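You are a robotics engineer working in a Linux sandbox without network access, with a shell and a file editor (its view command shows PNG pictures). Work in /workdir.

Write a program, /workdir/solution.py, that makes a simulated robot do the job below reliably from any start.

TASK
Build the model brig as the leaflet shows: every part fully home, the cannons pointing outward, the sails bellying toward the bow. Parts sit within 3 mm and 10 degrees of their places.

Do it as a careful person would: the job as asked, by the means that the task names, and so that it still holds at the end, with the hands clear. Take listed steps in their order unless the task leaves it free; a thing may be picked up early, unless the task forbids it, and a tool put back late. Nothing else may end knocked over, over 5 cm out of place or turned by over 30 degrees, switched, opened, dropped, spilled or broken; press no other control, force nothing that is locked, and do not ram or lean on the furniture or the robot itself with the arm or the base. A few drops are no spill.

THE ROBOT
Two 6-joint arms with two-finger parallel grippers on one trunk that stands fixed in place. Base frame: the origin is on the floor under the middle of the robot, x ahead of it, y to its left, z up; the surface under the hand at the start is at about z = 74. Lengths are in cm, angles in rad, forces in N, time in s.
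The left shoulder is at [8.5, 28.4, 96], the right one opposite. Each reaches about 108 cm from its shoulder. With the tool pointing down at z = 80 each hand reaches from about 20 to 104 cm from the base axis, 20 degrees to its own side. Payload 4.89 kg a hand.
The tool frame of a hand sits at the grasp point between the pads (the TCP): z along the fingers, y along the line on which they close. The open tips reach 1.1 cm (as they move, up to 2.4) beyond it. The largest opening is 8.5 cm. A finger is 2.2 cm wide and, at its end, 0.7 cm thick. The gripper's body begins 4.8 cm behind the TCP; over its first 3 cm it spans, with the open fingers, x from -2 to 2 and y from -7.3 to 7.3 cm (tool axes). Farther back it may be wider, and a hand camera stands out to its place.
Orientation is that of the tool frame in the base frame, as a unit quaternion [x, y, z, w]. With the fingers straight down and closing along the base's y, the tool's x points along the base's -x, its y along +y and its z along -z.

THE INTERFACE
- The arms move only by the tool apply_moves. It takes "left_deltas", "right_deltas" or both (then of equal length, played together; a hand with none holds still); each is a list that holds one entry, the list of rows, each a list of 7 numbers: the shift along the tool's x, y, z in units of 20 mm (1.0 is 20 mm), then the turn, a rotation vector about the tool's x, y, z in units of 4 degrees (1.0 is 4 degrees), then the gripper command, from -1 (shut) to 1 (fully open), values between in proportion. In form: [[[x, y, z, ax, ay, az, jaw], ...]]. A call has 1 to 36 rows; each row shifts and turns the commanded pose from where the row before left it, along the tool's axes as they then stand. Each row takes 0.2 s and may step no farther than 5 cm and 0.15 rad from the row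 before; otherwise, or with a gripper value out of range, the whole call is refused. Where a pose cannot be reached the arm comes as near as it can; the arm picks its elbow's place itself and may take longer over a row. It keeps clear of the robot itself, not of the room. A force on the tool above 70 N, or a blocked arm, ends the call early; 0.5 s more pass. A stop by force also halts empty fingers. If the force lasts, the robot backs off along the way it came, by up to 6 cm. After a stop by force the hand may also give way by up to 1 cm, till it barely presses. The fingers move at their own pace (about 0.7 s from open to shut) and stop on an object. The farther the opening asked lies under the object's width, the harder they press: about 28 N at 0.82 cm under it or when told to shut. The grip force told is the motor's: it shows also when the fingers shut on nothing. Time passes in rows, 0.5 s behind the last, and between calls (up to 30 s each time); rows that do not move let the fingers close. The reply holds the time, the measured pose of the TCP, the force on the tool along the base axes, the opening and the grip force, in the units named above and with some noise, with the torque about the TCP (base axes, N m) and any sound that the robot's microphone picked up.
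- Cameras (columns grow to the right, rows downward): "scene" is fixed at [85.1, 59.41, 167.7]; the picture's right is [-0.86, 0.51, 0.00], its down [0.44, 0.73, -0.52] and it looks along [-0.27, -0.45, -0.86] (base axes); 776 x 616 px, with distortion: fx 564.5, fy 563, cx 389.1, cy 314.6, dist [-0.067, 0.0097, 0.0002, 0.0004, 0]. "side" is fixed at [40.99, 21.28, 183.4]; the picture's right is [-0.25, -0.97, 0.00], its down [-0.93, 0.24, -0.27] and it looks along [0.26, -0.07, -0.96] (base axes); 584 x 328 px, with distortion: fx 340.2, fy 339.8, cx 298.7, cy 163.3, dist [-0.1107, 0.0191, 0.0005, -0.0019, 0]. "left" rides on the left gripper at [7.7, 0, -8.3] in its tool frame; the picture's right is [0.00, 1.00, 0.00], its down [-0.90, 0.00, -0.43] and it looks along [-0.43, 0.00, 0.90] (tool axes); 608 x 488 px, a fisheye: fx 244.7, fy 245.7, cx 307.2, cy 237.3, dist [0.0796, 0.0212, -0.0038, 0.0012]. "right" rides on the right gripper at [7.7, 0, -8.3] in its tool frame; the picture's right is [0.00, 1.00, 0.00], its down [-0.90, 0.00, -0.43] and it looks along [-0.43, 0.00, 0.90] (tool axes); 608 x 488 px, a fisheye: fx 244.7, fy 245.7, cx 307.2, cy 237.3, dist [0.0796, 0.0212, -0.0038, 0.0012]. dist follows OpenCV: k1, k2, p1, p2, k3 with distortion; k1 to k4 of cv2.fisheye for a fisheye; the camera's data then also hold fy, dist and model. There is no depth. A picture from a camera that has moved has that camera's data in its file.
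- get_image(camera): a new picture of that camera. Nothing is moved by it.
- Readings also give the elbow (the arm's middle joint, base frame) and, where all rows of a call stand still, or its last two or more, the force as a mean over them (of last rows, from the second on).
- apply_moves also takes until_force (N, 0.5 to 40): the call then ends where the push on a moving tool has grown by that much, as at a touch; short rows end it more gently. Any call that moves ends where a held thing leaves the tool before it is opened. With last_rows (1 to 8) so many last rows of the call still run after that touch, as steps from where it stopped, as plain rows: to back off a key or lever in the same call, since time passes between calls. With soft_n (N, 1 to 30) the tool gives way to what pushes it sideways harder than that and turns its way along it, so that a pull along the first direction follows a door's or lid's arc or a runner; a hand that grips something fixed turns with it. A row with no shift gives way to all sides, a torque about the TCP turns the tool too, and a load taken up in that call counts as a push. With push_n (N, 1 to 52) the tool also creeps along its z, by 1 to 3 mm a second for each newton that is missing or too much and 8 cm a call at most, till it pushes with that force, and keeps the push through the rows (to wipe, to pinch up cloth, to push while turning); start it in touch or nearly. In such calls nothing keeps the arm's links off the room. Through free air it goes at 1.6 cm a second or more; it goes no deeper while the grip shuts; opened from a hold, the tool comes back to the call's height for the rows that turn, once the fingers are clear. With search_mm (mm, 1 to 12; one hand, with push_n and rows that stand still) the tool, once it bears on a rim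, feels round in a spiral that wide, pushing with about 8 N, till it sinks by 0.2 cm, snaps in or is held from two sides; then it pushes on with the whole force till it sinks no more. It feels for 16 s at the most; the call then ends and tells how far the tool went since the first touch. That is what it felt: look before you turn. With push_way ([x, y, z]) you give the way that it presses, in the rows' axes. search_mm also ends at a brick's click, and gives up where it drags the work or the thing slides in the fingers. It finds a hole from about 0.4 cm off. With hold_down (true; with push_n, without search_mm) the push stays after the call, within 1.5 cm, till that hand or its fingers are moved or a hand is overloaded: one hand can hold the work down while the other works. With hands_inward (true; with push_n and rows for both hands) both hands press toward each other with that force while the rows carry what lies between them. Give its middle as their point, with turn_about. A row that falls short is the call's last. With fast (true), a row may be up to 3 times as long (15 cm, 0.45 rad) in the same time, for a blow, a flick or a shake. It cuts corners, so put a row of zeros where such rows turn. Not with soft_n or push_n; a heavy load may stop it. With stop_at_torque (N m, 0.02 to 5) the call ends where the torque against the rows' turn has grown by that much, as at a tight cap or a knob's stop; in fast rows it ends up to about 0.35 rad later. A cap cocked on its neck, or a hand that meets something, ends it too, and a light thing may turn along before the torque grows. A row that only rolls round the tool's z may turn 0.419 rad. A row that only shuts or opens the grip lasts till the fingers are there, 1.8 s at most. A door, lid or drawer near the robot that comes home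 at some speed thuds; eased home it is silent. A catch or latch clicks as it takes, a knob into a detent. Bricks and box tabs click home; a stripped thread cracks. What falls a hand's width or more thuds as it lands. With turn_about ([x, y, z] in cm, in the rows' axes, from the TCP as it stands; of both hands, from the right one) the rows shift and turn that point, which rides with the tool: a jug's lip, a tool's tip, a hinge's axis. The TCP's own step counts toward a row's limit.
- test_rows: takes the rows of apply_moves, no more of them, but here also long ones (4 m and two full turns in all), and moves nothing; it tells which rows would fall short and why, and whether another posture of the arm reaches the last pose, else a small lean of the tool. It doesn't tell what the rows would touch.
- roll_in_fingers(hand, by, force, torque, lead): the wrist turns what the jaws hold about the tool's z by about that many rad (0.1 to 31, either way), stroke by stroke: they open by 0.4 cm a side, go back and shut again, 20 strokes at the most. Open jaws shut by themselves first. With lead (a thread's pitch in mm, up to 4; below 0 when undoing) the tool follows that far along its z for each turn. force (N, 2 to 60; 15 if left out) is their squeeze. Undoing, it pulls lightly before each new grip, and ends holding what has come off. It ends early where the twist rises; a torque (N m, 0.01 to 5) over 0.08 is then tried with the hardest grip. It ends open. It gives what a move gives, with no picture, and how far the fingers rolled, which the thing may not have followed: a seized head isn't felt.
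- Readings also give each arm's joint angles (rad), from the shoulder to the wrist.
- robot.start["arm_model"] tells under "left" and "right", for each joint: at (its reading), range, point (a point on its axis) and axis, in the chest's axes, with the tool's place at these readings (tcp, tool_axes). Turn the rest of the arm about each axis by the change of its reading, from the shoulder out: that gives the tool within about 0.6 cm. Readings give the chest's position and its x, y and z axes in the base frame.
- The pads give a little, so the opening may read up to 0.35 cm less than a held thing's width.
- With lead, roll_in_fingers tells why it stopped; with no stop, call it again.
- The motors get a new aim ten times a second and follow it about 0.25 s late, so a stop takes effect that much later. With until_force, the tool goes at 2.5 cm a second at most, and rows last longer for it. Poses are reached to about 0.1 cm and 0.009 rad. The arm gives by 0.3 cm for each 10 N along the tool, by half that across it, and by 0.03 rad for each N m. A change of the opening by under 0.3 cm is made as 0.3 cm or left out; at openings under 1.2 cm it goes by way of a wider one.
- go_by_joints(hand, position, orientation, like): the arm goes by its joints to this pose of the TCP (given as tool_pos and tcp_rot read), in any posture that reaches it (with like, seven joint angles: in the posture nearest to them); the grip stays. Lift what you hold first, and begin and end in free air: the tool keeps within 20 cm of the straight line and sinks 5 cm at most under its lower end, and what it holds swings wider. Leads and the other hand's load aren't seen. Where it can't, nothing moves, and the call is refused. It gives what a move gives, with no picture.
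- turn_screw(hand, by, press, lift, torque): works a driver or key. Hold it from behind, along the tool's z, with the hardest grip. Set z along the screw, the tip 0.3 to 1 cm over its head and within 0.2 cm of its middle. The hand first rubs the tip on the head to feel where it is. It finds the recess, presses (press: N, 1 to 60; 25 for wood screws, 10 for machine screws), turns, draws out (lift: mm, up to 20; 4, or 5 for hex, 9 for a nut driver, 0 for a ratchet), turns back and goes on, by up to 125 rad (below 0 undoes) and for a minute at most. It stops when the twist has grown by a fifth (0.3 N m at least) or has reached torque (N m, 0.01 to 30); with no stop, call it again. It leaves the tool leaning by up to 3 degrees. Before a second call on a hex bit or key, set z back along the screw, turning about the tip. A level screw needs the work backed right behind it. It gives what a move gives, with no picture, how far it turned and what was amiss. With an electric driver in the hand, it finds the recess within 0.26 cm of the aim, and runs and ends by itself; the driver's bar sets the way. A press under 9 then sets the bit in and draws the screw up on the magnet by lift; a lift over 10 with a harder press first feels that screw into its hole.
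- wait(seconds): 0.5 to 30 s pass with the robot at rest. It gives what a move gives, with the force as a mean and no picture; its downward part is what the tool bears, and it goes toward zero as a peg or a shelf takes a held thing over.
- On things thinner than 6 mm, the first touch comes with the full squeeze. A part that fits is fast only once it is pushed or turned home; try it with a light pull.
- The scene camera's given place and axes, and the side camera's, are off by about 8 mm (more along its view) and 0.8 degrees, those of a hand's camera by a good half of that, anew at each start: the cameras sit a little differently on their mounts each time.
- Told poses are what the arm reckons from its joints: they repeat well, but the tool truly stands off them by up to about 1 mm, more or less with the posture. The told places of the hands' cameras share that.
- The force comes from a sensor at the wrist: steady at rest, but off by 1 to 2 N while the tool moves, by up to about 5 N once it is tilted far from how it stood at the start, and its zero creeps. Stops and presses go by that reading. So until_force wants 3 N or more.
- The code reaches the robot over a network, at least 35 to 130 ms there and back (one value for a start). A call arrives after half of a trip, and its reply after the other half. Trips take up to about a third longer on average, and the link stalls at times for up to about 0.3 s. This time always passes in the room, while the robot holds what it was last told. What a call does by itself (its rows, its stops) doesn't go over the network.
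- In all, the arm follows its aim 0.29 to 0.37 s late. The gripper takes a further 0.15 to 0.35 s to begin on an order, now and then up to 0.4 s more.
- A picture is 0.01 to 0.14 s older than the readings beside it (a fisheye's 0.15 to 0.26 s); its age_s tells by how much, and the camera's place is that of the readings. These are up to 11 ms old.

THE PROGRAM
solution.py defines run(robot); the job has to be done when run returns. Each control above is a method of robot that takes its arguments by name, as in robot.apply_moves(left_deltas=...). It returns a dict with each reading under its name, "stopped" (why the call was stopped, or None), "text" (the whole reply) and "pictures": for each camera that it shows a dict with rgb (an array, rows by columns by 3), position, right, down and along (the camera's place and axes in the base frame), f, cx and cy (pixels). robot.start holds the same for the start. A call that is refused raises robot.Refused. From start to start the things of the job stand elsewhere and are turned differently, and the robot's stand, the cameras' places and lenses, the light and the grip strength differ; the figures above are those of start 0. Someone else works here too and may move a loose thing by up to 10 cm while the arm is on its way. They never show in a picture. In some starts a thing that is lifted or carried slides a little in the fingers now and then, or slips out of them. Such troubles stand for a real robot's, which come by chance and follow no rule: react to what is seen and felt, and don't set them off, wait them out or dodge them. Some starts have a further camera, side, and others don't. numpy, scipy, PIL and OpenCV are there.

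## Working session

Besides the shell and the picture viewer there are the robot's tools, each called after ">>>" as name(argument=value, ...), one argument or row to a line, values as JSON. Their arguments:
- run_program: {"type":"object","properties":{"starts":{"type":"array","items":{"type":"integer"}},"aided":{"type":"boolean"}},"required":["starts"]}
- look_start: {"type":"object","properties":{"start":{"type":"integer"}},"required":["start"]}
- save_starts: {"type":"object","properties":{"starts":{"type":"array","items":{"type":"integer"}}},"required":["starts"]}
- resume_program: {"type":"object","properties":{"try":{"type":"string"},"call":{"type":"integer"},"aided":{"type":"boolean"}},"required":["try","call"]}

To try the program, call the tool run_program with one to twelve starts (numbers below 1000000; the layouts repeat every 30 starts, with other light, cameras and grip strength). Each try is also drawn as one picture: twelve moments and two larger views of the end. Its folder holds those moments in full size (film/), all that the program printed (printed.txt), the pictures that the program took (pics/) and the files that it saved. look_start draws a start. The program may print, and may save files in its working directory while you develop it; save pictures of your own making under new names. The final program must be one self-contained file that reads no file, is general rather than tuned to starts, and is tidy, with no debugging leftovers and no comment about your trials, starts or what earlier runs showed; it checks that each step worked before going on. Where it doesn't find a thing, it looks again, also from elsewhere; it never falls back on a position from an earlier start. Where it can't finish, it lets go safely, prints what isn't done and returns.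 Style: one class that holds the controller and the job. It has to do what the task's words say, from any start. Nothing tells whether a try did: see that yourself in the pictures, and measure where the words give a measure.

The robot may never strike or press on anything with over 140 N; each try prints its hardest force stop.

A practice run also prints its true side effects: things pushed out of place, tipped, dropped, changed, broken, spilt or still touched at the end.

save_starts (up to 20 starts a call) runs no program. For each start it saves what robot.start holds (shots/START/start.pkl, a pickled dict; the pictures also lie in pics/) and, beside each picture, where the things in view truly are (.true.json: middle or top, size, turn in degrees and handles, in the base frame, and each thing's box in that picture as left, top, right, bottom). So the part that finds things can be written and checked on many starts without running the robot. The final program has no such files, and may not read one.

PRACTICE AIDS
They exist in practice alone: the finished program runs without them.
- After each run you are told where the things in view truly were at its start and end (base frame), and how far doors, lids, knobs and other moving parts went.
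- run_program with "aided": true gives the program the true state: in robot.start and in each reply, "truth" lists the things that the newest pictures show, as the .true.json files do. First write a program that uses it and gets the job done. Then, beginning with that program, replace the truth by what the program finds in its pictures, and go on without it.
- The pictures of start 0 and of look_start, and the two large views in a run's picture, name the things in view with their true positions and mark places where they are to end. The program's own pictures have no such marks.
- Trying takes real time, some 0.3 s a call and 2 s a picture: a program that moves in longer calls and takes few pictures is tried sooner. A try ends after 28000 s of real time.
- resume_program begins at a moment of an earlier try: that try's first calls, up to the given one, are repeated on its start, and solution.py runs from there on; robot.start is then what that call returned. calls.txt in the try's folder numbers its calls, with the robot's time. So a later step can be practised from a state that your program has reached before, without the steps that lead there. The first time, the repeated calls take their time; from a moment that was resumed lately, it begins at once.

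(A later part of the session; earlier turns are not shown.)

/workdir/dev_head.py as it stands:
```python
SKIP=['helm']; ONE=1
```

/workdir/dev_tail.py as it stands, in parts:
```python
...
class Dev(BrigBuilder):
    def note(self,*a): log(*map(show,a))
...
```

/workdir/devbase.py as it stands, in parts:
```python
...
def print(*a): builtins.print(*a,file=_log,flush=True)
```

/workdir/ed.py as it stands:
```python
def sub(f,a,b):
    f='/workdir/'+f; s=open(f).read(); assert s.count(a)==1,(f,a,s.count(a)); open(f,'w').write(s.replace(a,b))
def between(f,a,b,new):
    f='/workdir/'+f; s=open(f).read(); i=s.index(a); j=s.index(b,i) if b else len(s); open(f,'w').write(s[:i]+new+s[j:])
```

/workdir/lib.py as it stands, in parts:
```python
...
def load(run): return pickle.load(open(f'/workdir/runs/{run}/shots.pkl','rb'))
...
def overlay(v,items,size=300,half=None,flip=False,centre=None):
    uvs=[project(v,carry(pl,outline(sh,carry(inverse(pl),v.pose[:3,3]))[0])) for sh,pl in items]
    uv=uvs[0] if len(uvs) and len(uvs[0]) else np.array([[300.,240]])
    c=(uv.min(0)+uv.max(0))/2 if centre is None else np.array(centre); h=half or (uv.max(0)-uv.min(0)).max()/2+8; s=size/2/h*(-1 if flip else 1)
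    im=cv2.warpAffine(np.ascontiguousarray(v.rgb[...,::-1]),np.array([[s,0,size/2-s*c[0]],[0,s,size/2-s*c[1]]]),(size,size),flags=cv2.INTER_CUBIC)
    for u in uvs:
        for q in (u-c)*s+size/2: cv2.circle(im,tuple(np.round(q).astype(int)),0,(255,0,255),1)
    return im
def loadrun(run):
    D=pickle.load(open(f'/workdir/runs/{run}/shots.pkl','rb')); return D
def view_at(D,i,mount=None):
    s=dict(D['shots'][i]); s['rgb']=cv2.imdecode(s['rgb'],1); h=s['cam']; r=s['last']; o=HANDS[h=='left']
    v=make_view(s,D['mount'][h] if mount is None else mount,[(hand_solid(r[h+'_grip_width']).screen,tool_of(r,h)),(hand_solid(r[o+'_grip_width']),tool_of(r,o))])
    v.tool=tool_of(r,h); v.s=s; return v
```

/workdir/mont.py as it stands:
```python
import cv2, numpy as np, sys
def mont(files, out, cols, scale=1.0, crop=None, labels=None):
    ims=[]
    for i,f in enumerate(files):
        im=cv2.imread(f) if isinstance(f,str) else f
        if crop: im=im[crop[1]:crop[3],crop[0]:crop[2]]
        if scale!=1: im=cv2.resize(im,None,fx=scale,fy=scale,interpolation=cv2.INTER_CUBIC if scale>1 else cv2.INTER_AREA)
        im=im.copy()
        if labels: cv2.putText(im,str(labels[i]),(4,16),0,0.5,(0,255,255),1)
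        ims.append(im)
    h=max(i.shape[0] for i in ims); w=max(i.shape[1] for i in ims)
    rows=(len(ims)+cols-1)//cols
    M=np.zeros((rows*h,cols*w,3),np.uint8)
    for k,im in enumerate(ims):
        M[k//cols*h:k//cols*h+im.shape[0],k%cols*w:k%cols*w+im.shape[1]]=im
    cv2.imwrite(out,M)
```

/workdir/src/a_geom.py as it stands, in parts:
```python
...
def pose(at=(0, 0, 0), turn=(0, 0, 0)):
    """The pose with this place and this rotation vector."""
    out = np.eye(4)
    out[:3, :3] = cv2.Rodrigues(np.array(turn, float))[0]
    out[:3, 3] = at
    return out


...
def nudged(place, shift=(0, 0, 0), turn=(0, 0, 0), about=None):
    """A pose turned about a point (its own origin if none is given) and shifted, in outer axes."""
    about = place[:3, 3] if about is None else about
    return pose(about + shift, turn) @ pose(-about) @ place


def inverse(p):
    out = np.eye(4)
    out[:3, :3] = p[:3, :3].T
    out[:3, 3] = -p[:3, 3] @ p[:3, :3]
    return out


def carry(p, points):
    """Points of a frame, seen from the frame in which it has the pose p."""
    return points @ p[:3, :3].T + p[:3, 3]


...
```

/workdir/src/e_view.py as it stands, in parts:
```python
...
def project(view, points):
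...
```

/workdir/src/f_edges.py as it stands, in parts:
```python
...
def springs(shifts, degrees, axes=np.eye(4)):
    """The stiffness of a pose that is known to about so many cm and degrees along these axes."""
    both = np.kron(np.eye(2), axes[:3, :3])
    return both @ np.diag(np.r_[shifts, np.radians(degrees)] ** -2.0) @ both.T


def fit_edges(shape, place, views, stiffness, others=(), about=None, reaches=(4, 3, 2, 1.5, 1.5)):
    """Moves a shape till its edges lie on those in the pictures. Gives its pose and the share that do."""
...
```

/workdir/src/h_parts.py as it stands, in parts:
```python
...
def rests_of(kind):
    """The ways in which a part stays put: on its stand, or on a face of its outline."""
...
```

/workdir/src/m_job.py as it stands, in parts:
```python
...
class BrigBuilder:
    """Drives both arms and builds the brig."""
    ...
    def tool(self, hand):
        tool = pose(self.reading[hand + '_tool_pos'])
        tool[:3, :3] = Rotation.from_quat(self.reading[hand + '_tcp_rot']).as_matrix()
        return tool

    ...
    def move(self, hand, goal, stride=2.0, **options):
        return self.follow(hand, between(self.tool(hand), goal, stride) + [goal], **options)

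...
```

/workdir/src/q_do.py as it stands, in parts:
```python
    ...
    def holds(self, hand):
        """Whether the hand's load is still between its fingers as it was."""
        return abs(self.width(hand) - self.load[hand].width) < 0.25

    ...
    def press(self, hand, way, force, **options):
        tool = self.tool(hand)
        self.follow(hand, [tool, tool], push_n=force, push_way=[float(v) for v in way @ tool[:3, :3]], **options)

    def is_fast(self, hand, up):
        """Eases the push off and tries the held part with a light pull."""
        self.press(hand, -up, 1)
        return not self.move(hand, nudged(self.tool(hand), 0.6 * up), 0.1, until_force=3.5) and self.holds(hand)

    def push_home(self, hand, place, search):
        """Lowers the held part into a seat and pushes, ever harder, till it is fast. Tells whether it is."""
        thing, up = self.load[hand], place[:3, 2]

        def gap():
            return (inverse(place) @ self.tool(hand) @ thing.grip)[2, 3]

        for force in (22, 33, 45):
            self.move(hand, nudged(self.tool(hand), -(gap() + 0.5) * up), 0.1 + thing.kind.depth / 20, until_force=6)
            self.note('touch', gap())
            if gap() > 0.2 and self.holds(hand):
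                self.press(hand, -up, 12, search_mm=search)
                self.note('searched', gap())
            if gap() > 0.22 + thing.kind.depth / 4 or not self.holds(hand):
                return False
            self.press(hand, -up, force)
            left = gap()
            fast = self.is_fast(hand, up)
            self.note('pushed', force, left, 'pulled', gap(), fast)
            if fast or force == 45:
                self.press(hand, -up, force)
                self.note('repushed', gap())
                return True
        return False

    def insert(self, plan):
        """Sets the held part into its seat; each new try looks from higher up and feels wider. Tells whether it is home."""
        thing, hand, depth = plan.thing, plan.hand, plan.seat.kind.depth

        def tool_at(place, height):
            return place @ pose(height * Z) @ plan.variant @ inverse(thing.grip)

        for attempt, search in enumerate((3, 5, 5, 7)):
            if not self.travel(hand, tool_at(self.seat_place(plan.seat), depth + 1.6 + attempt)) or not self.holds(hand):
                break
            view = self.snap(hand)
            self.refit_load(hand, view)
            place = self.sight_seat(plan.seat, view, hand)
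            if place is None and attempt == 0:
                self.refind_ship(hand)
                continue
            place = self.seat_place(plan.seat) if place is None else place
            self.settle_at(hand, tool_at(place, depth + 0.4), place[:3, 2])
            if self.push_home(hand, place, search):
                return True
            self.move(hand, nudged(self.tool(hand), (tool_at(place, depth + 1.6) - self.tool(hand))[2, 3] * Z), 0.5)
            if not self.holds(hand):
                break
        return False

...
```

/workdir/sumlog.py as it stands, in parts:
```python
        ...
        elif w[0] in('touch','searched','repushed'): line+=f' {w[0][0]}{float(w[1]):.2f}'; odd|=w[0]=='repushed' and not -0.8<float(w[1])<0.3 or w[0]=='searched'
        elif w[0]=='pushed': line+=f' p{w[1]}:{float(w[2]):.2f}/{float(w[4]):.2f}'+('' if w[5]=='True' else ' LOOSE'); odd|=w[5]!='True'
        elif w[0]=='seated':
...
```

```bash
cd /workdir && ls runs | tail -30 && python3 sumlog.py -v 017_start33 017_start46 | cut -c1-260
```

```text
010_start9
011_start1
012_start33
012_start34
012_start35
012_start36
012_start42
012_start44
012_start45
012_start47
012_start50
012_start53
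012_start56
012_start58
013_start33
013_start34
013_start35
013_start45
014_start33
014_start37
014_start44
014_start46
014_start47
014_start50
015_start3
016_start3
017_start33
017_start46
018_start31
018_start32
## 017_start33
 hull 0.79 calibrated 0.893 calibrated 0.862 SWEEP EXAMINE F:cannon [56.34 25.82 74.02] up 1.00 sc 16 sh 0.52 UNSURE
t96 cannon S l c0.6 w1.6: A0.48 L0.41[0.04 -0.01 0.] R256/0.84 t-0.00 p22:-0.02/-0.02 LOOSE t-0.01 p33:-0.02/-0.02 LOOSE t-0.02 p45:-0.03/-0.03 LOOSE r-0.15 H4.1
t144 cannon S l c0.7 w1.6: A0.46 L0.35[0.01 -0.04 0.] R189/0.87 t-0.01 p22:-0.01/-0.01 LOOSE t-0.01 p33:-0.01/-0.02 LOOSE t-0.01 p45:-0.02/-0.02 LOOSE r-0.22 H4.2
t189 cannon S l c0.7 w1.6: A0.38 L0.50[-0.03 -0.03 0.] R274/0.89 t-0.00 p22:-0.01/-0.01 LOOSE t-0.01 p33:-0.01/-0.01 LOOSE t-0.01 p45:-0.01/-0.01 LOOSE r-0.15 H4.0
t233 cannon R l c2.8 w4.1: A0.51 SET_DOWN L0.57[-0.05 0.05 -0.] EXAMINE F:cannon [62.49 15.15 74.84] up 1.00 sc 22 sh 0.47 sure
t266 cannon S l c1.3 w1.6: A0.51 L0.50[-0.08 -0.01 0.] R135/0.78 t0.01 p22:-0.02/-0.01 LOOSE t-0.02 p33:-0.03/-0.03 LOOSE t-0.03 p45:-0.05/-0.04 LOOSE r-0.08 H2.8
t313 boat R l c2.8 w5.9: A0.64 SET_DOWN L0.63[-0.06 0.01 -0.01] EXAMINE F:boat [63.98 15.09 74.82] up 1.00 sc 38 sh 0.64 sure
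t351 boat S l c0.2 w2.2: A0.66 L0.58[-0.01 -0.04 -0.01] R119/0.83 t-0.01 p22:-0.12/-0.12 LOOSE t-0.12 p33:-0.41/-0.42 LOOSE t-0.42 p45:-0.72/-0.72 LOOSE r-0.72 H4.0 EXAMINE F:deck house [59.32 3.19 74.81] up 1.00 sc 97 sh 0.57 UNSURE
t402 deck house S l c0.4 w4.2: A0.58 L0.62[-0.01 -0.04 0.01] R63/0.76 t-0.04 p22:-0.04/-0.05 LOOSE t-0.05 p33:-0.06/-0.08 LOOSE t-0.08 p45:-0.08/-0.08 LOOSE r-0.60 H5.1
t450 helm S l c0.4 w1.8: A0.53 L0.46[0.02 -0.02 -0.] R37/0.80 t-0.01 p22:-0.02/-0.02 LOOSE t-0.02 p33:-0.02/-0.02 LOOSE t-0.02 p45:-0.02/-0.03 LOOSE r-0.52 H2.8
t493 mast S r c0.5 w0.8: A0.58 L0.56[-0.06 0.02 0.] R59/0.88 t-0.08 p22:-0.08/-0.08 LOOSE t-0.08 p33:-0.09/-0.08 LOOSE t-0.08 p45:-0.09/-0.08 LOOSE r-0.28 H2.9
t545 mast S r c1.3 w0.8: A0.61 L0.56[-0.05 0.09 -0.03] R47/0.87 t1.95 s-0.04 p22:-0.04/-0.04 LOOSE t-0.04 p33:-0.04/-0.04 LOOSE t-0.05 p45:-0.05/-0.04 LOOSE r-0.06 H2.6
t596 wide sail S l c0.7 w1.64: A0.52 L0.48[-0.01 -0.03 0.01] S0.47 t0.01 p22:-0.02/-0.03 LOOSE t-0.03 p33:-0.06/-0.04 LOOSE t-0.03 p45:-0.05/-0.03 LOOSE r-0.64 H1.4
t649 wide sail S l c0.8 w1.64: A0.54 L0.32[-0.03 -0. 0.] S0.43 t-0.04 p22:-0.07/-0.06 LOOSE t-0.03 p33:-0.06/-0.05 LOOSE t-0.04 p45:-0.08/-0.07 LOOSE r-0.64 H1.3 EXAMINE F:topmast [74.34 -32.91 74.78] up 1.00 sc 41 sh 0.55 UNSURE
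t702 topmast S l c0.3 w0.6: A0.51 L0.51[0.01 -0. 0.] S0.44 t-0.07 p22:-0.12/-0.09 LOOSE t-0.08 p33:-0.15/-0.13 LOOSE t-0.10 STOP[418]stopped in row 2 (left hand): the force on the tool passed its limit at 70 N (th p45:-0.15/0.41 LOOSE r-0.26 H3.9
t750 topmast S r c0.5 w0.6: A0.64 L0.66[-0.03 0.04 -0.01] S0.60 t-0.07 p22:-0.12/-0.09 LOOSE t-0.08 p33:-0.11/-0.10 LOOSE t-0.07 p45:-0.13/-0.11 LOOSE r-0.23 H4.4
t799 narrow sail S l c0.7 w1.44: A0.56 L0.36>0.44[-0.02 0. -0.03] turn [-0.01 -3.67 0.04] S0.56 t0.01 p22:-0.02/-0.04 LOOSE t-0.04 p33:-0.04/-0.04 LOOSE t-0.04 p45:-0.04/-0.04 LOOSE r-0.66 H1.0
t849 narrow sail S l c1.7 w1.44: A0.55 L0.65[-0.03 0. 0.] S0.61 t-0.09 p22:-0.14/-0.14 LOOSE t-0.14 p33:-0.67/-0.66 LOOSE t-0.66 p45:-0.71/-0.72 LOOSE r-1.75 H1.3 EXAMINE F:pennant [67.44 -31.25 74.78] up 1.00 sc 15 sh 0.45 UNSURE
t904 pennant S l c0.4 w1.4: A0.44 L0.39[0. -0.06 0.] S0.53 t-0.00 p22:-0.09/-0.04 LOOSE t-0.01 p33:-0.11/-0.06 LOOSE t-0.03 p45:-0.13/-0.07 LOOSE r-0.51 H0.9
t952 pennant S r c1.1 w1.4: A0.67 L0.63[-0.04 0. 0.] S0.57 t-0.06 p22:-0.18/-0.10 LOOSE t-0.06 p33:-0.19/-0.14 LOOSE t-0.13 p45:-0.65/-0.65 LOOSE r-0.66 H2.0
INSPECT H3.5 H3.9 H2.8 H3.7 H3.5 H5.4 H2.7 H1.9 H1.7 H2.6 H2.6 H4.5 H4.7 H2.6 H2.4 H2.3 H3.2
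end t 1021 cpu 39.734
## 017_start46
 hull 0.824 calibrated 0.883 calibrated 0.906 SWEEP
t74 cannon S l c0.7 w1.6: A0.53 L0.52[0.01 0.01 0.] R279/0.93 t0.01 p22:-0.04/-0.04 LOOSE t-0.03 p33:-0.04/-0.04 LOOSE t-0.04 p45:-0.04/-0.05 LOOSE r-0.09 H4.9
t128 cannon S l c0.7 w1.6: A0.57 L0.52[-0. -0.01 0.] R233/0.92 t0.01 p22:-0.00/-0.00 LOOSE t-0.00 p33:-0.00/-0.01 LOOSE t-0.00 p45:-0.01/-0.01 LOOSE r-0.19 H5.1
t169 cannon S l c0.7 w1.6: A0.61 L0.54[-0.05 0. -0.] R276/0.94 t-0.00 p22:-0.00/-0.00 LOOSE t-0.00 p33:-0.00/-0.01 LOOSE t-0.01 p45:-0.01/-0.01 LOOSE r-0.21 H5.3
t213 cannon S l c1.4 w1.6: A0.67 L0.50[-0.05 -0.02 -0.] R234/0.94 t-0.02 p22:-0.04/-0.04 LOOSE t-0.04 p33:-0.05/-0.05 LOOSE t-0.05 p45:-0.06/-0.07 LOOSE r-0.36 H5.0
t261 boat R l c2.8 w5.9: A0.83 SET_DOWN L0.65[-0.04 -0.04 -0.01] EXAMINE F:boat [62.53 11.62 74.83] up 1.00 sc 40 sh 0.79 sure
t294 boat S l c0.2 w2.2: A0.83 L0.73[-0.03 -0.02 -0.01] R119/0.85 t0.48 s0.01 p22:-0.05/-0.05 r-0.07 H3.6 EXAMINE F:deck house [61.39 -1.5 74.8] up 1.00 sc 105 sh 0.71 sure
t339 deck house S l c0.4 w4.2: A0.67 L0.80[-0.03 -0.01 0.01] R76/0.90 t-0.05 p22:-0.06/-0.07 r-0.08 H5.9
t374 helm S l c0.5 w1.8: A0.59 L0.43[0.05 -0.03 0.] R102/0.84 t0.01 p22:-0.00/-0.00 LOOSE t-0.00 p33:-0.00/0.01 LOOSE t0.01 p45:-0.00/-0.00 LOOSE r-0.70 H2.9
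t417 mast S r c0.3 w0.8: A0.50 L0.45[0. -0.05 -0.] R15/0.76 t1.93 s-0.07 p22:-0.08/-0.08 LOOSE t-0.08 p33:-0.08/-0.09 LOOSE t-0.09 p45:-0.29/-0.28 LOOSE r-0.29 H1.3
t484 mast S r c0.8 w0.8: A0.45 L0.45[-0.07 -0.04 0.03] R139/0.82 t1.88 s-0.17 p22:-0.17/-0.17 LOOSE t-0.17 p33:-0.25/-0.25 LOOSE t-0.26 p45:-0.42/-0.42 LOOSE r-0.42 H1.8
t548 wide sail S l c0.7 w1.64: A0.73 L0.58[-0.08 -0.02 -0.] S0.59 t-0.08 p22:-0.13/-0.10 LOOSE t-0.10 p33:-0.13/-0.12 LOOSE t-0.13 p45:-1.10/-1.11 LOOSE r-1.14 H2.0
t601 wide sail S l c1.1 w1.64: A0.72 L0.63[-0.01 -0.02 0.] S0.54 t-0.04 p22:-0.07/-0.05 LOOSE t-0.05 p33:-0.07/-0.06 LOOSE t-0.05 p45:-0.08/-0.06 LOOSE r-0.67 H2.0 EXAMINE F:topmast [91.76 -33.77 74.8] up 1.00 sc 29 sh 0.72 UNSURE
t651 topmast S r c0.5 w0.6: A0.49 L0.57[0.01 -0.04 -0.02] S0.51 t-0.08 p22:-0.12/-0.10 LOOSE t-0.09 p33:-0.13/-0.13 LOOSE t-0.14 p45:-0.35/-0.34 LOOSE r-0.37 H3.1
t703 topmast S r c1.3 w0.6: A0.55 L0.57[0.04 -0.04 0.] S0.47 t-0.10 p22:-0.13/-0.11 LOOSE t-0.09 p33:-0.14/-0.12 LOOSE t-0.12 p45:-0.40/-0.43 LOOSE r-0.47 H3.6
t751 narrow sail S l c0.7 w1.44: A0.69 L0.48[-0.07 -0. -0.] S0.71 t-0.15 p22:-0.16/-0.15 LOOSE t-0.16 p33:-0.69/-0.70 LOOSE t-0.70 p45:-0.71/-0.71 LOOSE r-1.25 H1.4
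t800 narrow sail S l c1.8 w1.44: A0.67 L0.65[-0.06 0.01 0.] S0.72 t-0.11 p22:-0.14/-0.15 LOOSE t-0.13 p33:-0.15/-0.12 LOOSE t-0.13 p45:-0.16/-0.16 LOOSE r-0.68 H2.0 EXAMINE F:pennant [91.73 -20.52 74.78] up 1.00 sc 9 sh 0.45 UNSURE
t870 pennant S r c1.0 w1.4: A0.39 L0.39[-0.08 -0.06 -0.] S0.47 t-0.06 p22:-0.13/-0.07 LOOSE t-0.04 p33:-0.14/-0.07 LOOSE t-0.03 p45:-0.17/-0.12 LOOSE r-0.52 H2.2
t916 pennant R r c0.5 w1.4: A0.37 SET_DOWN L0.51[0.04 -0.02 0.01] EXAMINE F:pennant [62.54 -0.33 74.79] up 1.00 sc 14 sh 0.38 UNSURE
t954 pennant S l c0.4 w1.4: A0.55 L0.58[-0.05 -0.02 -0.] S0.57 t-0.06 p22:-0.17/-0.10 LOOSE t-0.06 p33:-0.18/-0.11 LOOSE t-0.07 p45:-0.19/-0.14 LOOSE r-0.38 H2.2
INSPECT H4.4 H4.5 H4.3 H4.2 H2.7 H5.3 H3.1 H1.5 H1.8 H2.1 H2.3 H4.4 H4.0 H2.7 H2.6 H3.1 H3.8
end t 1017 cpu 34.238
```

```bash
cd /workdir && for r in runs/018*; do python3 sumlog.py -v $(basename $r) | cut -c1-300; done; cat t9.py; cat lib.py devlib.py
```

```text
## 018_start31
 hull 0.869 calibrated 0.914 calibrated 0.909 SWEEP EXAMINE F:cannon [43.99 -3.69 74.81] up 1.00 sc 22 sh 0.45 UNSURE EXAMINE F:cannon [43.32 24.33 74.85] up 1.00 sc 25 sh 0.56 UNSURE
t98 cannon S l c0.6 w1.6: A0.60 L0.55[0.06 -0.01 0.] R338/0.92 t0.05 p22:0.04/0.58 LOOSE t0.04 p33:0.03/0.55 LOOSE t0.06 p45:0.06/0.59 LOOSE r0.02 H4.4
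t150 boat S l c0.1 w2.2: A0.80 L0.73[0.02 -0.03 -0.] R207/0.94 t0.52 s0.01 p22:-0.14/-0.14 r-0.28 H3.9
t187 deck house S l c0.4 w4.2: A0.68 L0.58[-0.02 -0.02 -0.] R126/0.92 t-0.01 p22:-0.05/0.43 LOOSE t-0.06 p33:-0.07/0.39 LOOSE t-0.06 p45:-0.13/0.36 LOOSE r-0.14 H5.8
t231 mast S r c0.1 w0.8: A0.59 L0.59[-0.07 -0.02 -0.] R157/0.91 t1.80 s-0.19 p22:-0.19/0.39 LOOSE t-0.17 p33:-0.17/0.32 LOOSE t-0.20 p45:-0.20/0.34 LOOSE r-0.17 H2.2
t281 wide sail S l c0.6 w1.64: A0.68 L0.51[-0.09 -0.02 0.] S0.55 t-0.08 p22:-0.11/0.36 LOOSE t-0.11 p33:-0.14/0.40 LOOSE t-0.09 p45:-0.16/0.31 LOOSE r-0.15 H1.5 EXAMINE F:topmast [60.03 -33.69 74.83] up 1.00 sc 35 sh 0.67 UNSURE
t341 topmast S r c0.1 w0.6: A0.55 L0.62[-0.08 -0.05 -0.01] S0.65 t-0.14 p22:-0.17/0.29 LOOSE t-0.14 p33:-0.21/0.30 LOOSE t-0.16 p45:-0.20/0.25 LOOSE r-0.19 H4.1
t394 narrow sail S l c0.6 w1.44: A0.62 L0.59[-0.07 -0.01 0.] S0.72 t-0.16 p22:-0.17/0.32 LOOSE t-0.17 p33:-0.18/0.33 LOOSE t-0.18 p45:-0.18/0.34 LOOSE r-0.17 H1.0
t446 pennant S r c0.3 w1.4: A0.56 L0.56[-0.05 -0.06 -0.] S0.69 t-0.05 p22:-0.14/0.44 LOOSE t-0.04 p33:-0.15/0.39 LOOSE t-0.04 p45:-0.15/0.37 LOOSE r-0.14 H3.4
end t 502 cpu 20.261
## 018_start32
 hull 0.906 calibrated 0.915 calibrated 0.92 SWEEP EXAMINE F:cannon [48.4 18.61 74.81] up 1.00 sc 25 sh 0.52 UNSURE EXAMINE F:cannon [64.59 35.81 74.82] up 1.00 sc 23 sh 0.58 UNSURE
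t97 cannon S r c0.6 w1.6: A0.65 STOP[66]stopped in row 5 (right hand): the held thing left the tool; the commanded pose  RESCAN F:cannon [55.02 6.1 74.8] up 1.00 sc 20 sh 0.58 sure FAILED cannon
t120 cannon S r c0.7 w1.6: A0.70 L0.57[-0.02 -0.03 -0.] R346/0.95 t-0.00 p22:-0.00/0.55 LOOSE t-0.00 p33:-0.01/0.51 LOOSE t-0.00 p45:-0.01/0.53 LOOSE r-0.01 H4.7
t166 boat S r c0.1 w2.2: A0.84 L0.65[-0.03 0. -0.01] R134/0.92 t-0.00 p22:-0.05/0.53 LOOSE t-0.05 p33:-0.33/0.28 LOOSE t-0.31 p45:-0.58/0.04 LOOSE r-0.63 H4.4 EXAMINE F:deck house [50.41 -25.08 74.75] up 1.00 sc 99 sh 0.73 UNSURE
t217 deck house S r c0.4 w4.2: A0.64 L0.68[-0.02 -0.02 0.01] R126/0.93 t-0.05 p22:-0.07/0.49 LOOSE t-0.06 p33:-0.07/0.43 LOOSE t-0.07 p45:-0.09/0.40 LOOSE r-0.09 H5.7
t262 mast S r c0.1 w0.8: A0.66 L0.57[0.02 -0.03 -0.01] R107/0.91 t1.87 s-0.09 p22:-0.10/0.47 LOOSE t-0.10 p33:-0.10/0.38 LOOSE t-0.12 p45:-0.12/0.40 LOOSE r-0.11 H2.8
t305 wide sail S l c0.8 w1.64: A0.72 L0.63[-0.06 -0.03 -0.] S0.55 t-0.06 p22:-0.08/0.42 LOOSE t-0.04 p33:-0.07/0.37 LOOSE t-0.04 p45:-0.07/0.35 LOOSE r-0.07 H2.3 EXAMINE F:topmast [80.05 -30.96 74.83] up 1.00 sc 40 sh 0.63 UNSURE EXAMINE F:topmast [81.54 -44.93 74.8] up 1.00 sc 32 sh 0.69 UNSURE
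t367 topmast S r c0.1 w0.6: A0.49 L0.61[-0.02 -0.05 0.] S0.66 t-0.04 p22:-0.09/0.48 LOOSE t-0.04 p33:-0.11/0.44 LOOSE t-0.04 p45:-0.11/0.43 LOOSE r-0.07 H4.7
t414 narrow sail S r c0.7 w1.44: A0.68 L0.55[0.02 -0.06 -0.] S0.69 t-0.08 p22:-0.08/0.42 LOOSE t-0.06 p33:-0.12/0.40 LOOSE t-0.11 p45:-0.10/0.42 LOOSE r-0.11 H2.2
t460 pennant S r c0.3 w1.4: A0.57 L0.52[0. -0.01 0.] S0.72 t-0.05 p22:-0.16/0.34 LOOSE t-0.06 p33:-0.19/0.33 LOOSE t-0.08 p45:-0.21/0.28 LOOSE r-0.16 H2.0
end t 510 cpu 21.01
from devlib import *
import lib, os
def tilt(p): return round(float(np.degrees(np.arccos(np.clip(-p[2,2],-1,1)))))
for r in sys.argv[1:]:
    b=BrigBuilder(Record(start={})); 
    if r.isdigit():
        tr=all_truth(int(r)); m=[x for x in tr if x['name']=='thick mast']; x0=m[0]['centre'][0]-6; y0=max(x['centre'][1] for x in m)+33.6
        b.hull.place=pose((x0,y0,DECK_TOP))@spin(Z,-90); b.add(b.hull); b.mat=pose((x0-5,y0-2,MAT_TOP)); b.add(fixture(make_shape(leaflet_pieces(),1.2),pose((x0+15,y0,74))))
        for x in tr:
            n,p=truth_place(x); k=b.kinds[n]
            if x['tilt']>10: continue
            rest=[q for q in rests_of(k) if q.place[2,2]>0.99][-1]
            b.add(Record(kind=k,shape=k.shape,place=p,loose=True,rest=rest))
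            if k.stand: b.add(fixture(k.stand.shape,p@k.stand.place))
    else:
        D=loadrun(r); b.hull.place=D['hull']; b.add(b.hull); V=[view_at(D,i) for i in range(20)]
        b.mat=find_mat(V,b.hull.place); b.add(fixture(make_shape(leaflet_pieces(),1.2),find_leaflet(V,b.mat)[0]))
        b.discover(V,bench_ground(b.mat,b.mat[:3,3],MAT_HALF+13))
    out=[]; T=time.process_time()
    for seats in b.steps:
        for _ in range(12):
            free=[s for s in seats if s.part is None]
            if not free: break
            if not b.loose(seats[0].kind): 
                free[0].part=Record(place=b.seat_place(free[0])); continue
            t=time.process_time(); p=b.next_move(free); t=time.process_time()-t
            if not p: out.append(f'NOPLAN {seats[0].kind.name} {[x.place[:3,3].round(1) for x in b.loose(seats[0].kind)]} {t:.0f}s'); [setattr(s,'part',Record(place=b.seat_place(s))) for s in free]; break
            x=p.thing
            if not p.seat or p.cost>1.8 or t>3: out.append(f"{x.kind.name}{'' if p.seat else ' RELAY'} {p.hand[0]} c{p.cost:.1f} w{p.width} up{x.place[2,2]:.1f}->{p.goal[2,2]:.1f} t{tilt(x.place@p.tool)}/{tilt(p.goal@p.tool)} {t:.0f}s")
            b.relocate(x,p.goal)
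            if p.seat: p.seat.part=x; x.loose=False
    print(r,f'cpu {time.process_time()-T:.0f}:',' | '.join(out),flush=True)
import glob,pickle,json,time,sys
exec(''.join(open(f).read() for f in sorted(glob.glob('/workdir/src/[a-y]_*.py'))))
from mont import mont
np.set_printoptions(precision=3,suppress=True,linewidth=160)
def load(run): return pickle.load(open(f'/workdir/runs/{run}/shots.pkl','rb'))
def tool_of(r,h):
    p=pose(r[h+'_tool_pos']); p[:3,:3]=Rotation.from_quat(r[h+'_tcp_rot']).as_matrix(); return p
def overlay(v,items,size=300,half=None,flip=False,centre=None):
    uvs=[project(v,carry(pl,outline(sh,carry(inverse(pl),v.pose[:3,3]))[0])) for sh,pl in items]
    uv=uvs[0] if len(uvs) and len(uvs[0]) else np.array([[300.,240]])
    c=(uv.min(0)+uv.max(0))/2 if centre is None else np.array(centre); h=half or (uv.max(0)-uv.min(0)).max()/2+8; s=size/2/h*(-1 if flip else 1)
    im=cv2.warpAffine(np.ascontiguousarray(v.rgb[...,::-1]),np.array([[s,0,size/2-s*c[0]],[0,s,size/2-s*c[1]]]),(size,size),flags=cv2.INTER_CUBIC)
    for u in uvs:
        for q in (u-c)*s+size/2: cv2.circle(im,tuple(np.round(q).astype(int)),0,(255,0,255),1)
    return im
def loadrun(run):
    D=pickle.load(open(f'/workdir/runs/{run}/shots.pkl','rb')); return D
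def view_at(D,i,mount=None):
    s=dict(D['shots'][i]); s['rgb']=cv2.imdecode(s['rgb'],1); h=s['cam']; r=s['last']; o=HANDS[h=='left']
    v=make_view(s,D['mount'][h] if mount is None else mount,[(hand_solid(r[h+'_grip_width']).screen,tool_of(r,h)),(hand_solid(r[o+'_grip_width']),tool_of(r,o))])
    v.tool=tool_of(r,h); v.s=s; return v
from lib import *
NAMES={'ship cannon':'cannon','ship boat':'boat','ship helm':'helm','thick mast':'mast'}
def all_truth(k):
    out={}
    for f in glob.glob(f'/workdir/shots/{k}/pics/*.true.json'):
        for x in json.load(open(f))['things']: out[x['name'],tuple(x['centre'])]=x
    return list(out.values())
def truth_place(x):
    n=NAMES.get(x['name'],x['name']); c=x['centre']; z=x['foot_top_z'][0]; p=pose((c[0],c[1],z))@spin(Z,x['yaw'])
    if n=='cannon': p=p@spin(Z,180)@pose((0,-0.75,0))
    if n=='pennant': p=p@pose((-1.3,0,0))
    if 'sail' in n:
        p=p@pose((-0.8,0,0)); p[2,3]=x['foot_top_z'][1]-1.72
    return n,p
def fake_world(b,tr):
    b.mat=Record(place=b.hull.place@pose((1.5,-4.5,-7.3)),half=np.array([44,18.]))
    for x in tr:
        n,p=truth_place(x); k=b.kinds[n]
        if x['tilt']>10: 
            b.add(Record(kind=None,shape=make_shape([(box(5,5,0,3),'red')],0.5),place=p,loose=False)); continue
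        b.add(Record(kind=k,shape=k.shape,place=p,loose=True,resting=True))
        if k.stand: b.add(Record(kind=None,shape=k.stand.shape,place=p@k.stand.place,loose=False))
    b.add(Record(kind=None,shape=make_shape([(box(0.2,70,0,30),'white')],1.0),place=pose(b.hull.place[:3,3]+(15,-5,-8))@spin(Y,30),loose=False))
```

```bash
cd /workdir && : > dev_head.py && python3 - <<'E'
from ed import *
between('src/q_do.py','    def is_fast(','    def insert(','''    def push_home(self, hand, place, search):
        """Lowers the held part into a seat by touch and pushes it home. Tells whether it went all the way."""
        thing, up = self.load[hand], place[:3, 2]

        def gap():
            return (inverse(place) @ self.tool(hand) @ thing.grip)[2, 3]

        self.move(hand, nudged(self.tool(hand), -(gap() + 0.5) * up), 0.1 + thing.kind.depth / 20, until_force=6)
        self.note('touch', gap())
        if gap() > 0.2 and self.holds(hand):
            self.press(hand, -up, 12, search_mm=search)
            self.note('searched', gap())
        for force, slack in ((15, 0.1), (30, 0.25)):
            if gap() > 0.22 + thing.kind.depth / 4 or not self.holds(hand):
                break
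            self.press(hand, -up, force)
            self.press(hand, -up, 2)
            self.note('pushed', force, gap())
            if gap() < slack:
                return True
        return False

''')
sub('sumlog.py',"""line+=f' p{w[1]}:{float(w[2]):.2f}/{float(w[4]):.2f}'+('' if w[5]=='True' else ' LOOSE'); odd|=w[5]!='True'""","""line+=f' p{w[1]}:{float(w[2]):.2f}'; odd|=not -0.3<float(w[2])<0.1""")
E
cat > t21.py <<'E'
from devlib import *
b=BrigBuilder(Record(start={}))
for n,k in b.kinds.items():
    print(n,[ (r.place[2,:3].round(2), round(float(carry(r.place,r.centre)[2]),2)) for r in rests_of(k) if not r.stand])
E
python3 t21.py; grep -n -i "sail" runs/014_start46/log.txt | cut -c1-220 | head -40; ls runs/014_start46 runs/014_start46/pics | head -30
```

```text
cannon [(array([-1.,  0.,  0.]), 0.84), (array([1., 0., 0.]), 0.84), (array([-0.8 ,  0.  , -0.59]), 1.0), (array([ 0.8 ,  0.  , -0.59]), 1.0), (array([0., 0., 1.]), 1.01), (array([0.  , 1.  , 0.08]), 1.24)]
boat [(array([ 0.  , -0.99,  0.12]), 1.05), (array([-0., -0., -1.]), 1.12), (array([0., 0., 1.]), 1.3)]
deck house [(array([0., 0., 1.]), 1.77), (array([-0., -0., -1.]), 1.98), (array([ 0.  , -1.  ,  0.03]), 2.06), (array([-1.  ,  0.  ,  0.07]), 2.41)]
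helm [(array([-1.,  0.,  0.]), 0.9), (array([ 0.  , -1.  ,  0.08]), 1.11), (array([-0.61, -0.78, -0.18]), 1.27), (array([ 0.61, -0.78, -0.18]), 1.27), (array([0., 0., 1.]), 1.3)]
mast [(array([-1.  ,  0.  , -0.02]), 0.88)]
wide sail [(array([-0., -0., -1.]), 0.81), (array([-0.77,  0.  , -0.63]), 0.83), (array([1., 0., 0.]), 1.23)]
topmast [(array([ 0.98, -0.11, -0.15]), 1.37), (array([-0.92, -0.38, -0.13]), 1.41), (array([-0.79,  0.6 , -0.12]), 1.43), (array([0., 0., 1.]), 2.39)]
narrow sail [(array([-0.77,  0.  , -0.63]), 0.79), (array([-0., -0., -1.]), 0.81), (array([1., 0., 0.]), 1.08)]
pennant [(array([0., 1., 0.]), 0.7), (array([ 0., -1.,  0.]), 0.7), (array([1., 0., 0.]), 0.8), (array([0., 0., 1.]), 1.1), (array([-0.78,  0.  ,  0.63]), 1.15)]
53:   found wide sail [82.97 34.54 79.96] [ -0.1  -0.1 -90. ] up 1.00 sc 88 sh 0.69 sure
54:   found wide sail [83.01 42.   79.98] [  0.4   0.7 -89.9] up 1.00 sc 92 sh 0.78 sure
55:   found narrow sail [67.   34.49 79.95] [ -0.4  -0.  -90. ] up 1.00 sc 72 sh 0.76 sure
56:   found narrow sail [67.   41.93 79.95] [ -1.2  -0.6 -89.9] up 1.00 sc 67 sh 0.73 sure
370:===== wide sail SEAT [82.97 34.54 79.96] [ -0.1  -0.1 -90. ] left cost 0.687 w 1.64 3.24 2.54 tool [-0.5   0.    2.67] [  0. 180.   0.] cpu 27.085
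397:shows wide sail 0.668 2.016
398:===== wide sail SEAT [83.01 42.   79.98] [  0.4   0.7 -89.9] left cost 1.121 w 1.64 3.24 2.54 tool [-0.5   0.    2.67] [  0. 180.   0.] cpu 27.743
422:shows wide sail 0.709 2.147
483:===== narrow sail SEAT [67.   34.49 79.95] [ -0.4  -0.  -90. ] left cost 0.7 w 1.44 3.04 2.34 tool [-0.5   0.    2.68] [  0. 180.   0.] cpu 30.65
645:FAILED narrow sail
653:DISCOVER 3 views, missing ['narrow sail'] cpu 33.453
654:   found narrow sail [66.97 29.18 76.44] [ 92.6  92.4 -48.2] up -0.55 sc 70 sh 0.56 UNSURE
655:===== narrow sail SEAT [67.   41.93 79.95] [ -1.2  -0.6 -89.9] left cost 1.292 w 1.44 3.04 2.34 tool [-0.5   0.    2.68] [  0. 180.   0.] cpu 33.486
813:FAILED narrow sail
821:DISCOVER 3 views, missing ['narrow sail'] cpu 35.789
829:DISCOVER 3 views, missing ['narrow sail'] cpu 36.482
830:   found narrow sail [66.89 36.73 76.33] [ 95.9  99.8 -40.8] up -0.67 sc 68 sh 0.44 UNSURE
838:DISCOVER 3 views, missing ['narrow sail'] cpu 37.03
839:   found narrow sail [66.94 37.07 76.44] [ 93.9  93.9 -48.6] up -0.57 sc 64 sh 0.49 UNSURE
840:===== narrow sail RELAY [66.94 37.07 76.44] [ 93.9  93.9 -48.6] left cost 0.527 w 1.44 3.04 2.34 tool [-1.82  0.   -0.22] [ 90.    0.  155.9] cpu 38.729
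864:DISCOVER 3 views, missing ['narrow sail'] cpu 39.685
865:   found narrow sail [ 63.04 -12.89  76.36] [-127.5   53.4   75.6] up -0.48 sc 52 sh 0.65 UNSURE
runs/014_start46:
calls.txt
film
film.png
log.txt
pics
printed.txt
shots.pkl
solution.py

runs/014_start46/pics:
000_left.json
000_left.png
000_right.json
000_right.png
000_scene.json
000_scene.png
000_side.json
000_side.png
004_right.json
004_right.png
006_right.json
006_right.png
008_right.json
008_right.png
011_right.json
011_right.png
013_right.json
013_right.png
016_right.json
```

```bash
cd /workdir && sed -n '812,875p' runs/014_start46/log.txt | cut -c1-200 | grep -v "^  \[.*t=" ; tail -5 runs/014_start46/printed.txt
```

```text
FAILED narrow sail
EXAMINE
  [519] picture 91 left
  [521] picture 92 left
  [523] picture 93 left
DISCOVER 3 views, missing ['narrow sail'] cpu 35.789
RESCAN
  [525] picture 94 left
  [527] picture 95 left
  [529] picture 96 left
DISCOVER 3 views, missing ['narrow sail'] cpu 36.482
   found narrow sail [66.89 36.73 76.33] [ 95.9  99.8 -40.8] up -0.67 sc 68 sh 0.44 UNSURE
EXAMINE
  [531] picture 97 left
  [533] picture 98 left
  [535] picture 99 left
DISCOVER 3 views, missing ['narrow sail'] cpu 37.03
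   found narrow sail [66.94 37.07 76.44] [ 93.9  93.9 -48.6] up -0.57 sc 64 sh 0.49 UNSURE
===== narrow sail RELAY [66.94 37.07 76.44] [ 93.9  93.9 -48.6] left cost 0.527 w 1.44 3.04 2.34 tool [-1.82  0.   -0.22] [ 90.    0.  155.9] cpu 38.729
  [537] picture 100 left
approach 0.436 [0.02 0.   0.  ] [-0.3 -0.4  0.4]
SET_DOWN
  [543] picture 101 left
load 0.41 0.456
refit_load 0 shift [ 0.03 -0.    0.07] turn [-0.19  6.15  0.76]
EXAMINE
  [549] picture 102 left
  [551] picture 103 left
  [553] picture 104 left
DISCOVER 3 views, missing ['narrow sail'] cpu 39.685
   found narrow sail [ 63.04 -12.89  76.36] [-127.5   53.4   75.6] up -0.48 sc 52 sh 0.65 UNSURE
cpu 41.221
Not fitted: narrow sail, narrow sail, pennant, pennant
```

```bash
cd /workdir && cat > t22.py <<'E'
from devlib import *
D=loadrun('014_start46'); b=BrigBuilder(Record(start={})); k=b.kinds['narrow sail']
def P(p,r): return pose(p,np.radians(r))
ims=[]
for idx,pl in (((97,98,99,100),P((66.94,37.07,76.44),(93.9,93.9,-48.6))),((102,103,104),P((63.04,-12.89,76.36),(-127.5,53.4,75.6)))):
    V=[view_at(D,i) for i in idx]
    for _ in range(3): pl,sh=fit_edges(k.shape,pl,V,springs((.3,.3,.3),(10,10,10)))
    c=carry(pl,k.shape.corners); print(pl[2,:3],sh,pl[:3,3],c[:,2].min(), [round(carry(pl,p)[:,2].min(),2) for p,_ in k.shape.pieces])
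    ims+=[overlay(v,[(k.shape,pl)],400) for v in V]
ims+=[np.zeros_like(ims[0])]*(8-len(ims))
cv2.imwrite('o.png',np.vstack([np.hstack(ims[:4]),np.hstack(ims[4:])]))
E
python3 t22.py
```

```text
[-0.832  0.022 -0.554] 0.46748454024343566 [66.957 37.09  76.392] 74.78928990013473 [np.float64(74.86), np.float64(74.79), np.float64(75.11), np.float64(75.11), np.float64(75.14), np.float64(75.22)]
[-0.878  0.003 -0.48 ] 0.6492755012865226 [ 63.039 -12.894  76.355] 74.77707206471064 [np.float64(74.92), np.float64(74.78), np.float64(75.12), np.float64(74.99), np.float64(74.99), np.float64(75.13)]
```

View /workdir/o.png

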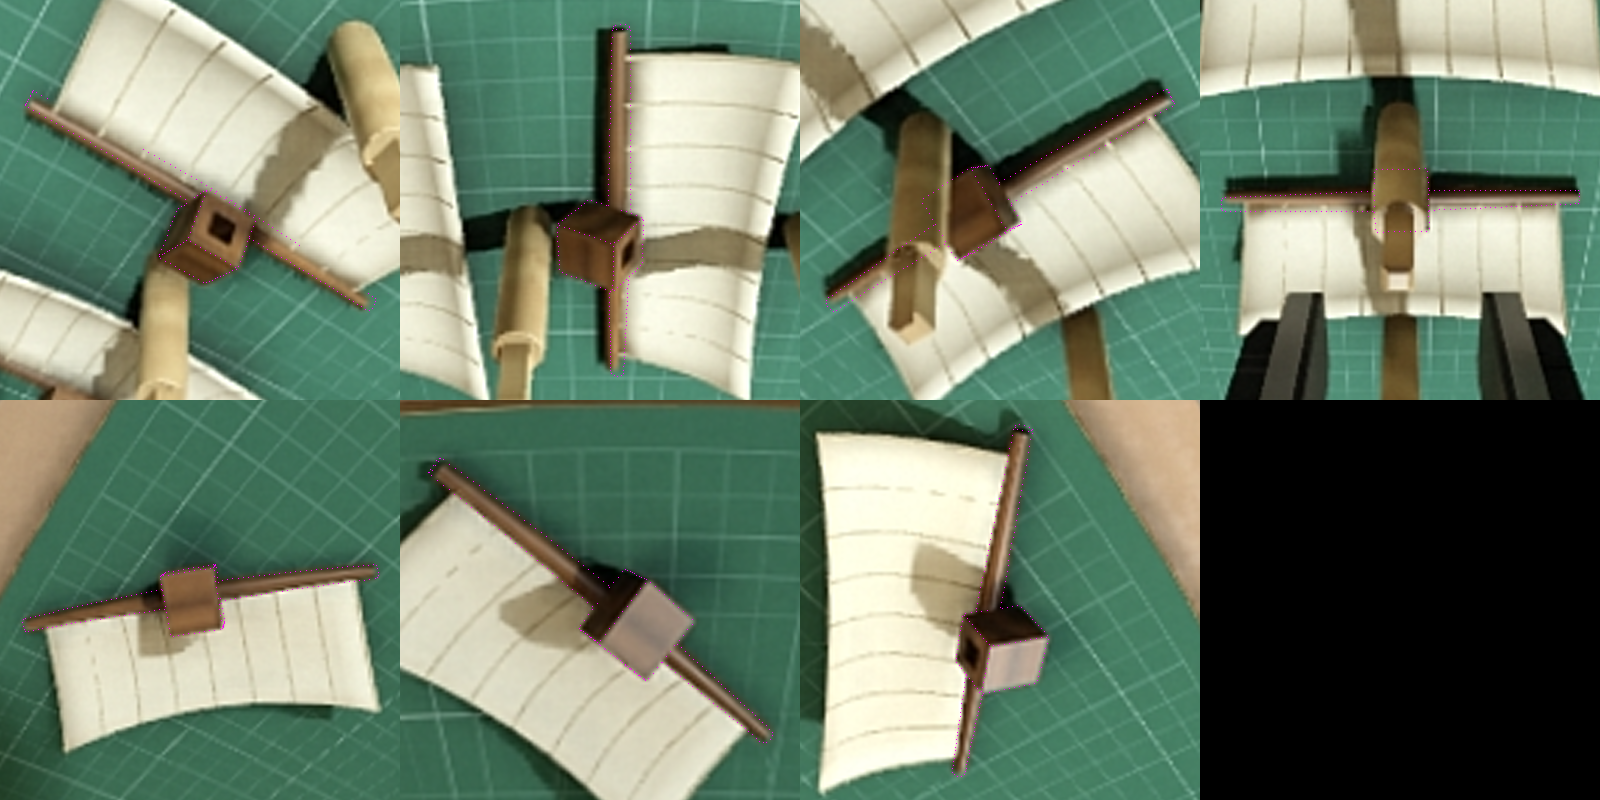

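```bash
cd /workdir && cat > t23.py <<'E'
from devlib import *
b=BrigBuilder(Record(start={}))
for n in ('narrow sail','wide sail'):
    k=b.kinds[n]; pl=ConvexHull(k.shape.corners).equations
    print(n,[ (round(np.degrees(np.arccos(-p[2]))),p[:3].round(2)) for p in np.unique(pl.round(3),axis=0) if abs(p[1])<0.03])
    print([round(h.volume,2) for h in k.shape.hulls])
# cloth geometry against the pictures
D=loadrun('014_start46'); k=b.kinds['narrow sail']
def P(p,r): return pose(p,np.radians(r))
pl=P((63.04,-12.89,76.36),(-127.5,53.4,75.6)); V=[view_at(D,i) for i in (102,103,104)]
for _ in range(3): pl,sh=fit_edges(k.shape,pl,V,springs((.3,.3,.3),(10,10,10)))
ims=[]
for v in V:
    c=project(v,carry(pl,k.shape.middle)); h=75; size=530; s=size/2/h
    im=overlay(v,[(k.shape,pl)],size,half=h,centre=c)
    for p,paint in k.shape.pieces:
        if paint=='cloth':
            for q in (project(v,carry(pl,p))-c)*s+size/2: cv2.circle(im,tuple(np.round(q).astype(int)),3,(0,0,255),1)
    ims.append(im)
cv2.imwrite('o.png',np.hstack(ims))
E
python3 t23.py
```

```text
narrow sail [(90, array([-1.,  0.,  0.])), (57, array([-0.84, -0.  , -0.54])), (180, array([0., 0., 1.])), (45, array([ 0.71, -0.  , -0.71])), (129, array([ 0.78, -0.  ,  0.63])), (128, array([ 0.79, -0.02,  0.62])), (128, array([0.79, 0.02, 0.62])), (126, array([ 0.81, -0.02,  0.59])), (126, array([0.81, 0.02, 0.59])), (114, array([ 0.91, -0.02,  0.41])), (114, array([0.91, 0.02, 0.41]))]
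[3.44, 2.06, 2.71, 2.41, 2.41, 2.71]
wide sail [(90, array([-1.,  0.,  0.])), (58, array([-0.85, -0.  , -0.53])), (180, array([0., 0., 1.])), (45, array([ 0.71, -0.  , -0.71])), (129, array([ 0.78, -0.  ,  0.63])), (128, array([ 0.79, -0.02,  0.62])), (128, array([0.79, 0.02, 0.62])), (126, array([ 0.81, -0.02,  0.59])), (126, array([0.81, 0.02, 0.59])), (113, array([ 0.92, -0.02,  0.39])), (113, array([0.92, 0.02, 0.39]))]
[4.46, 2.76, 4.06, 3.75, 3.75, 4.06]
```

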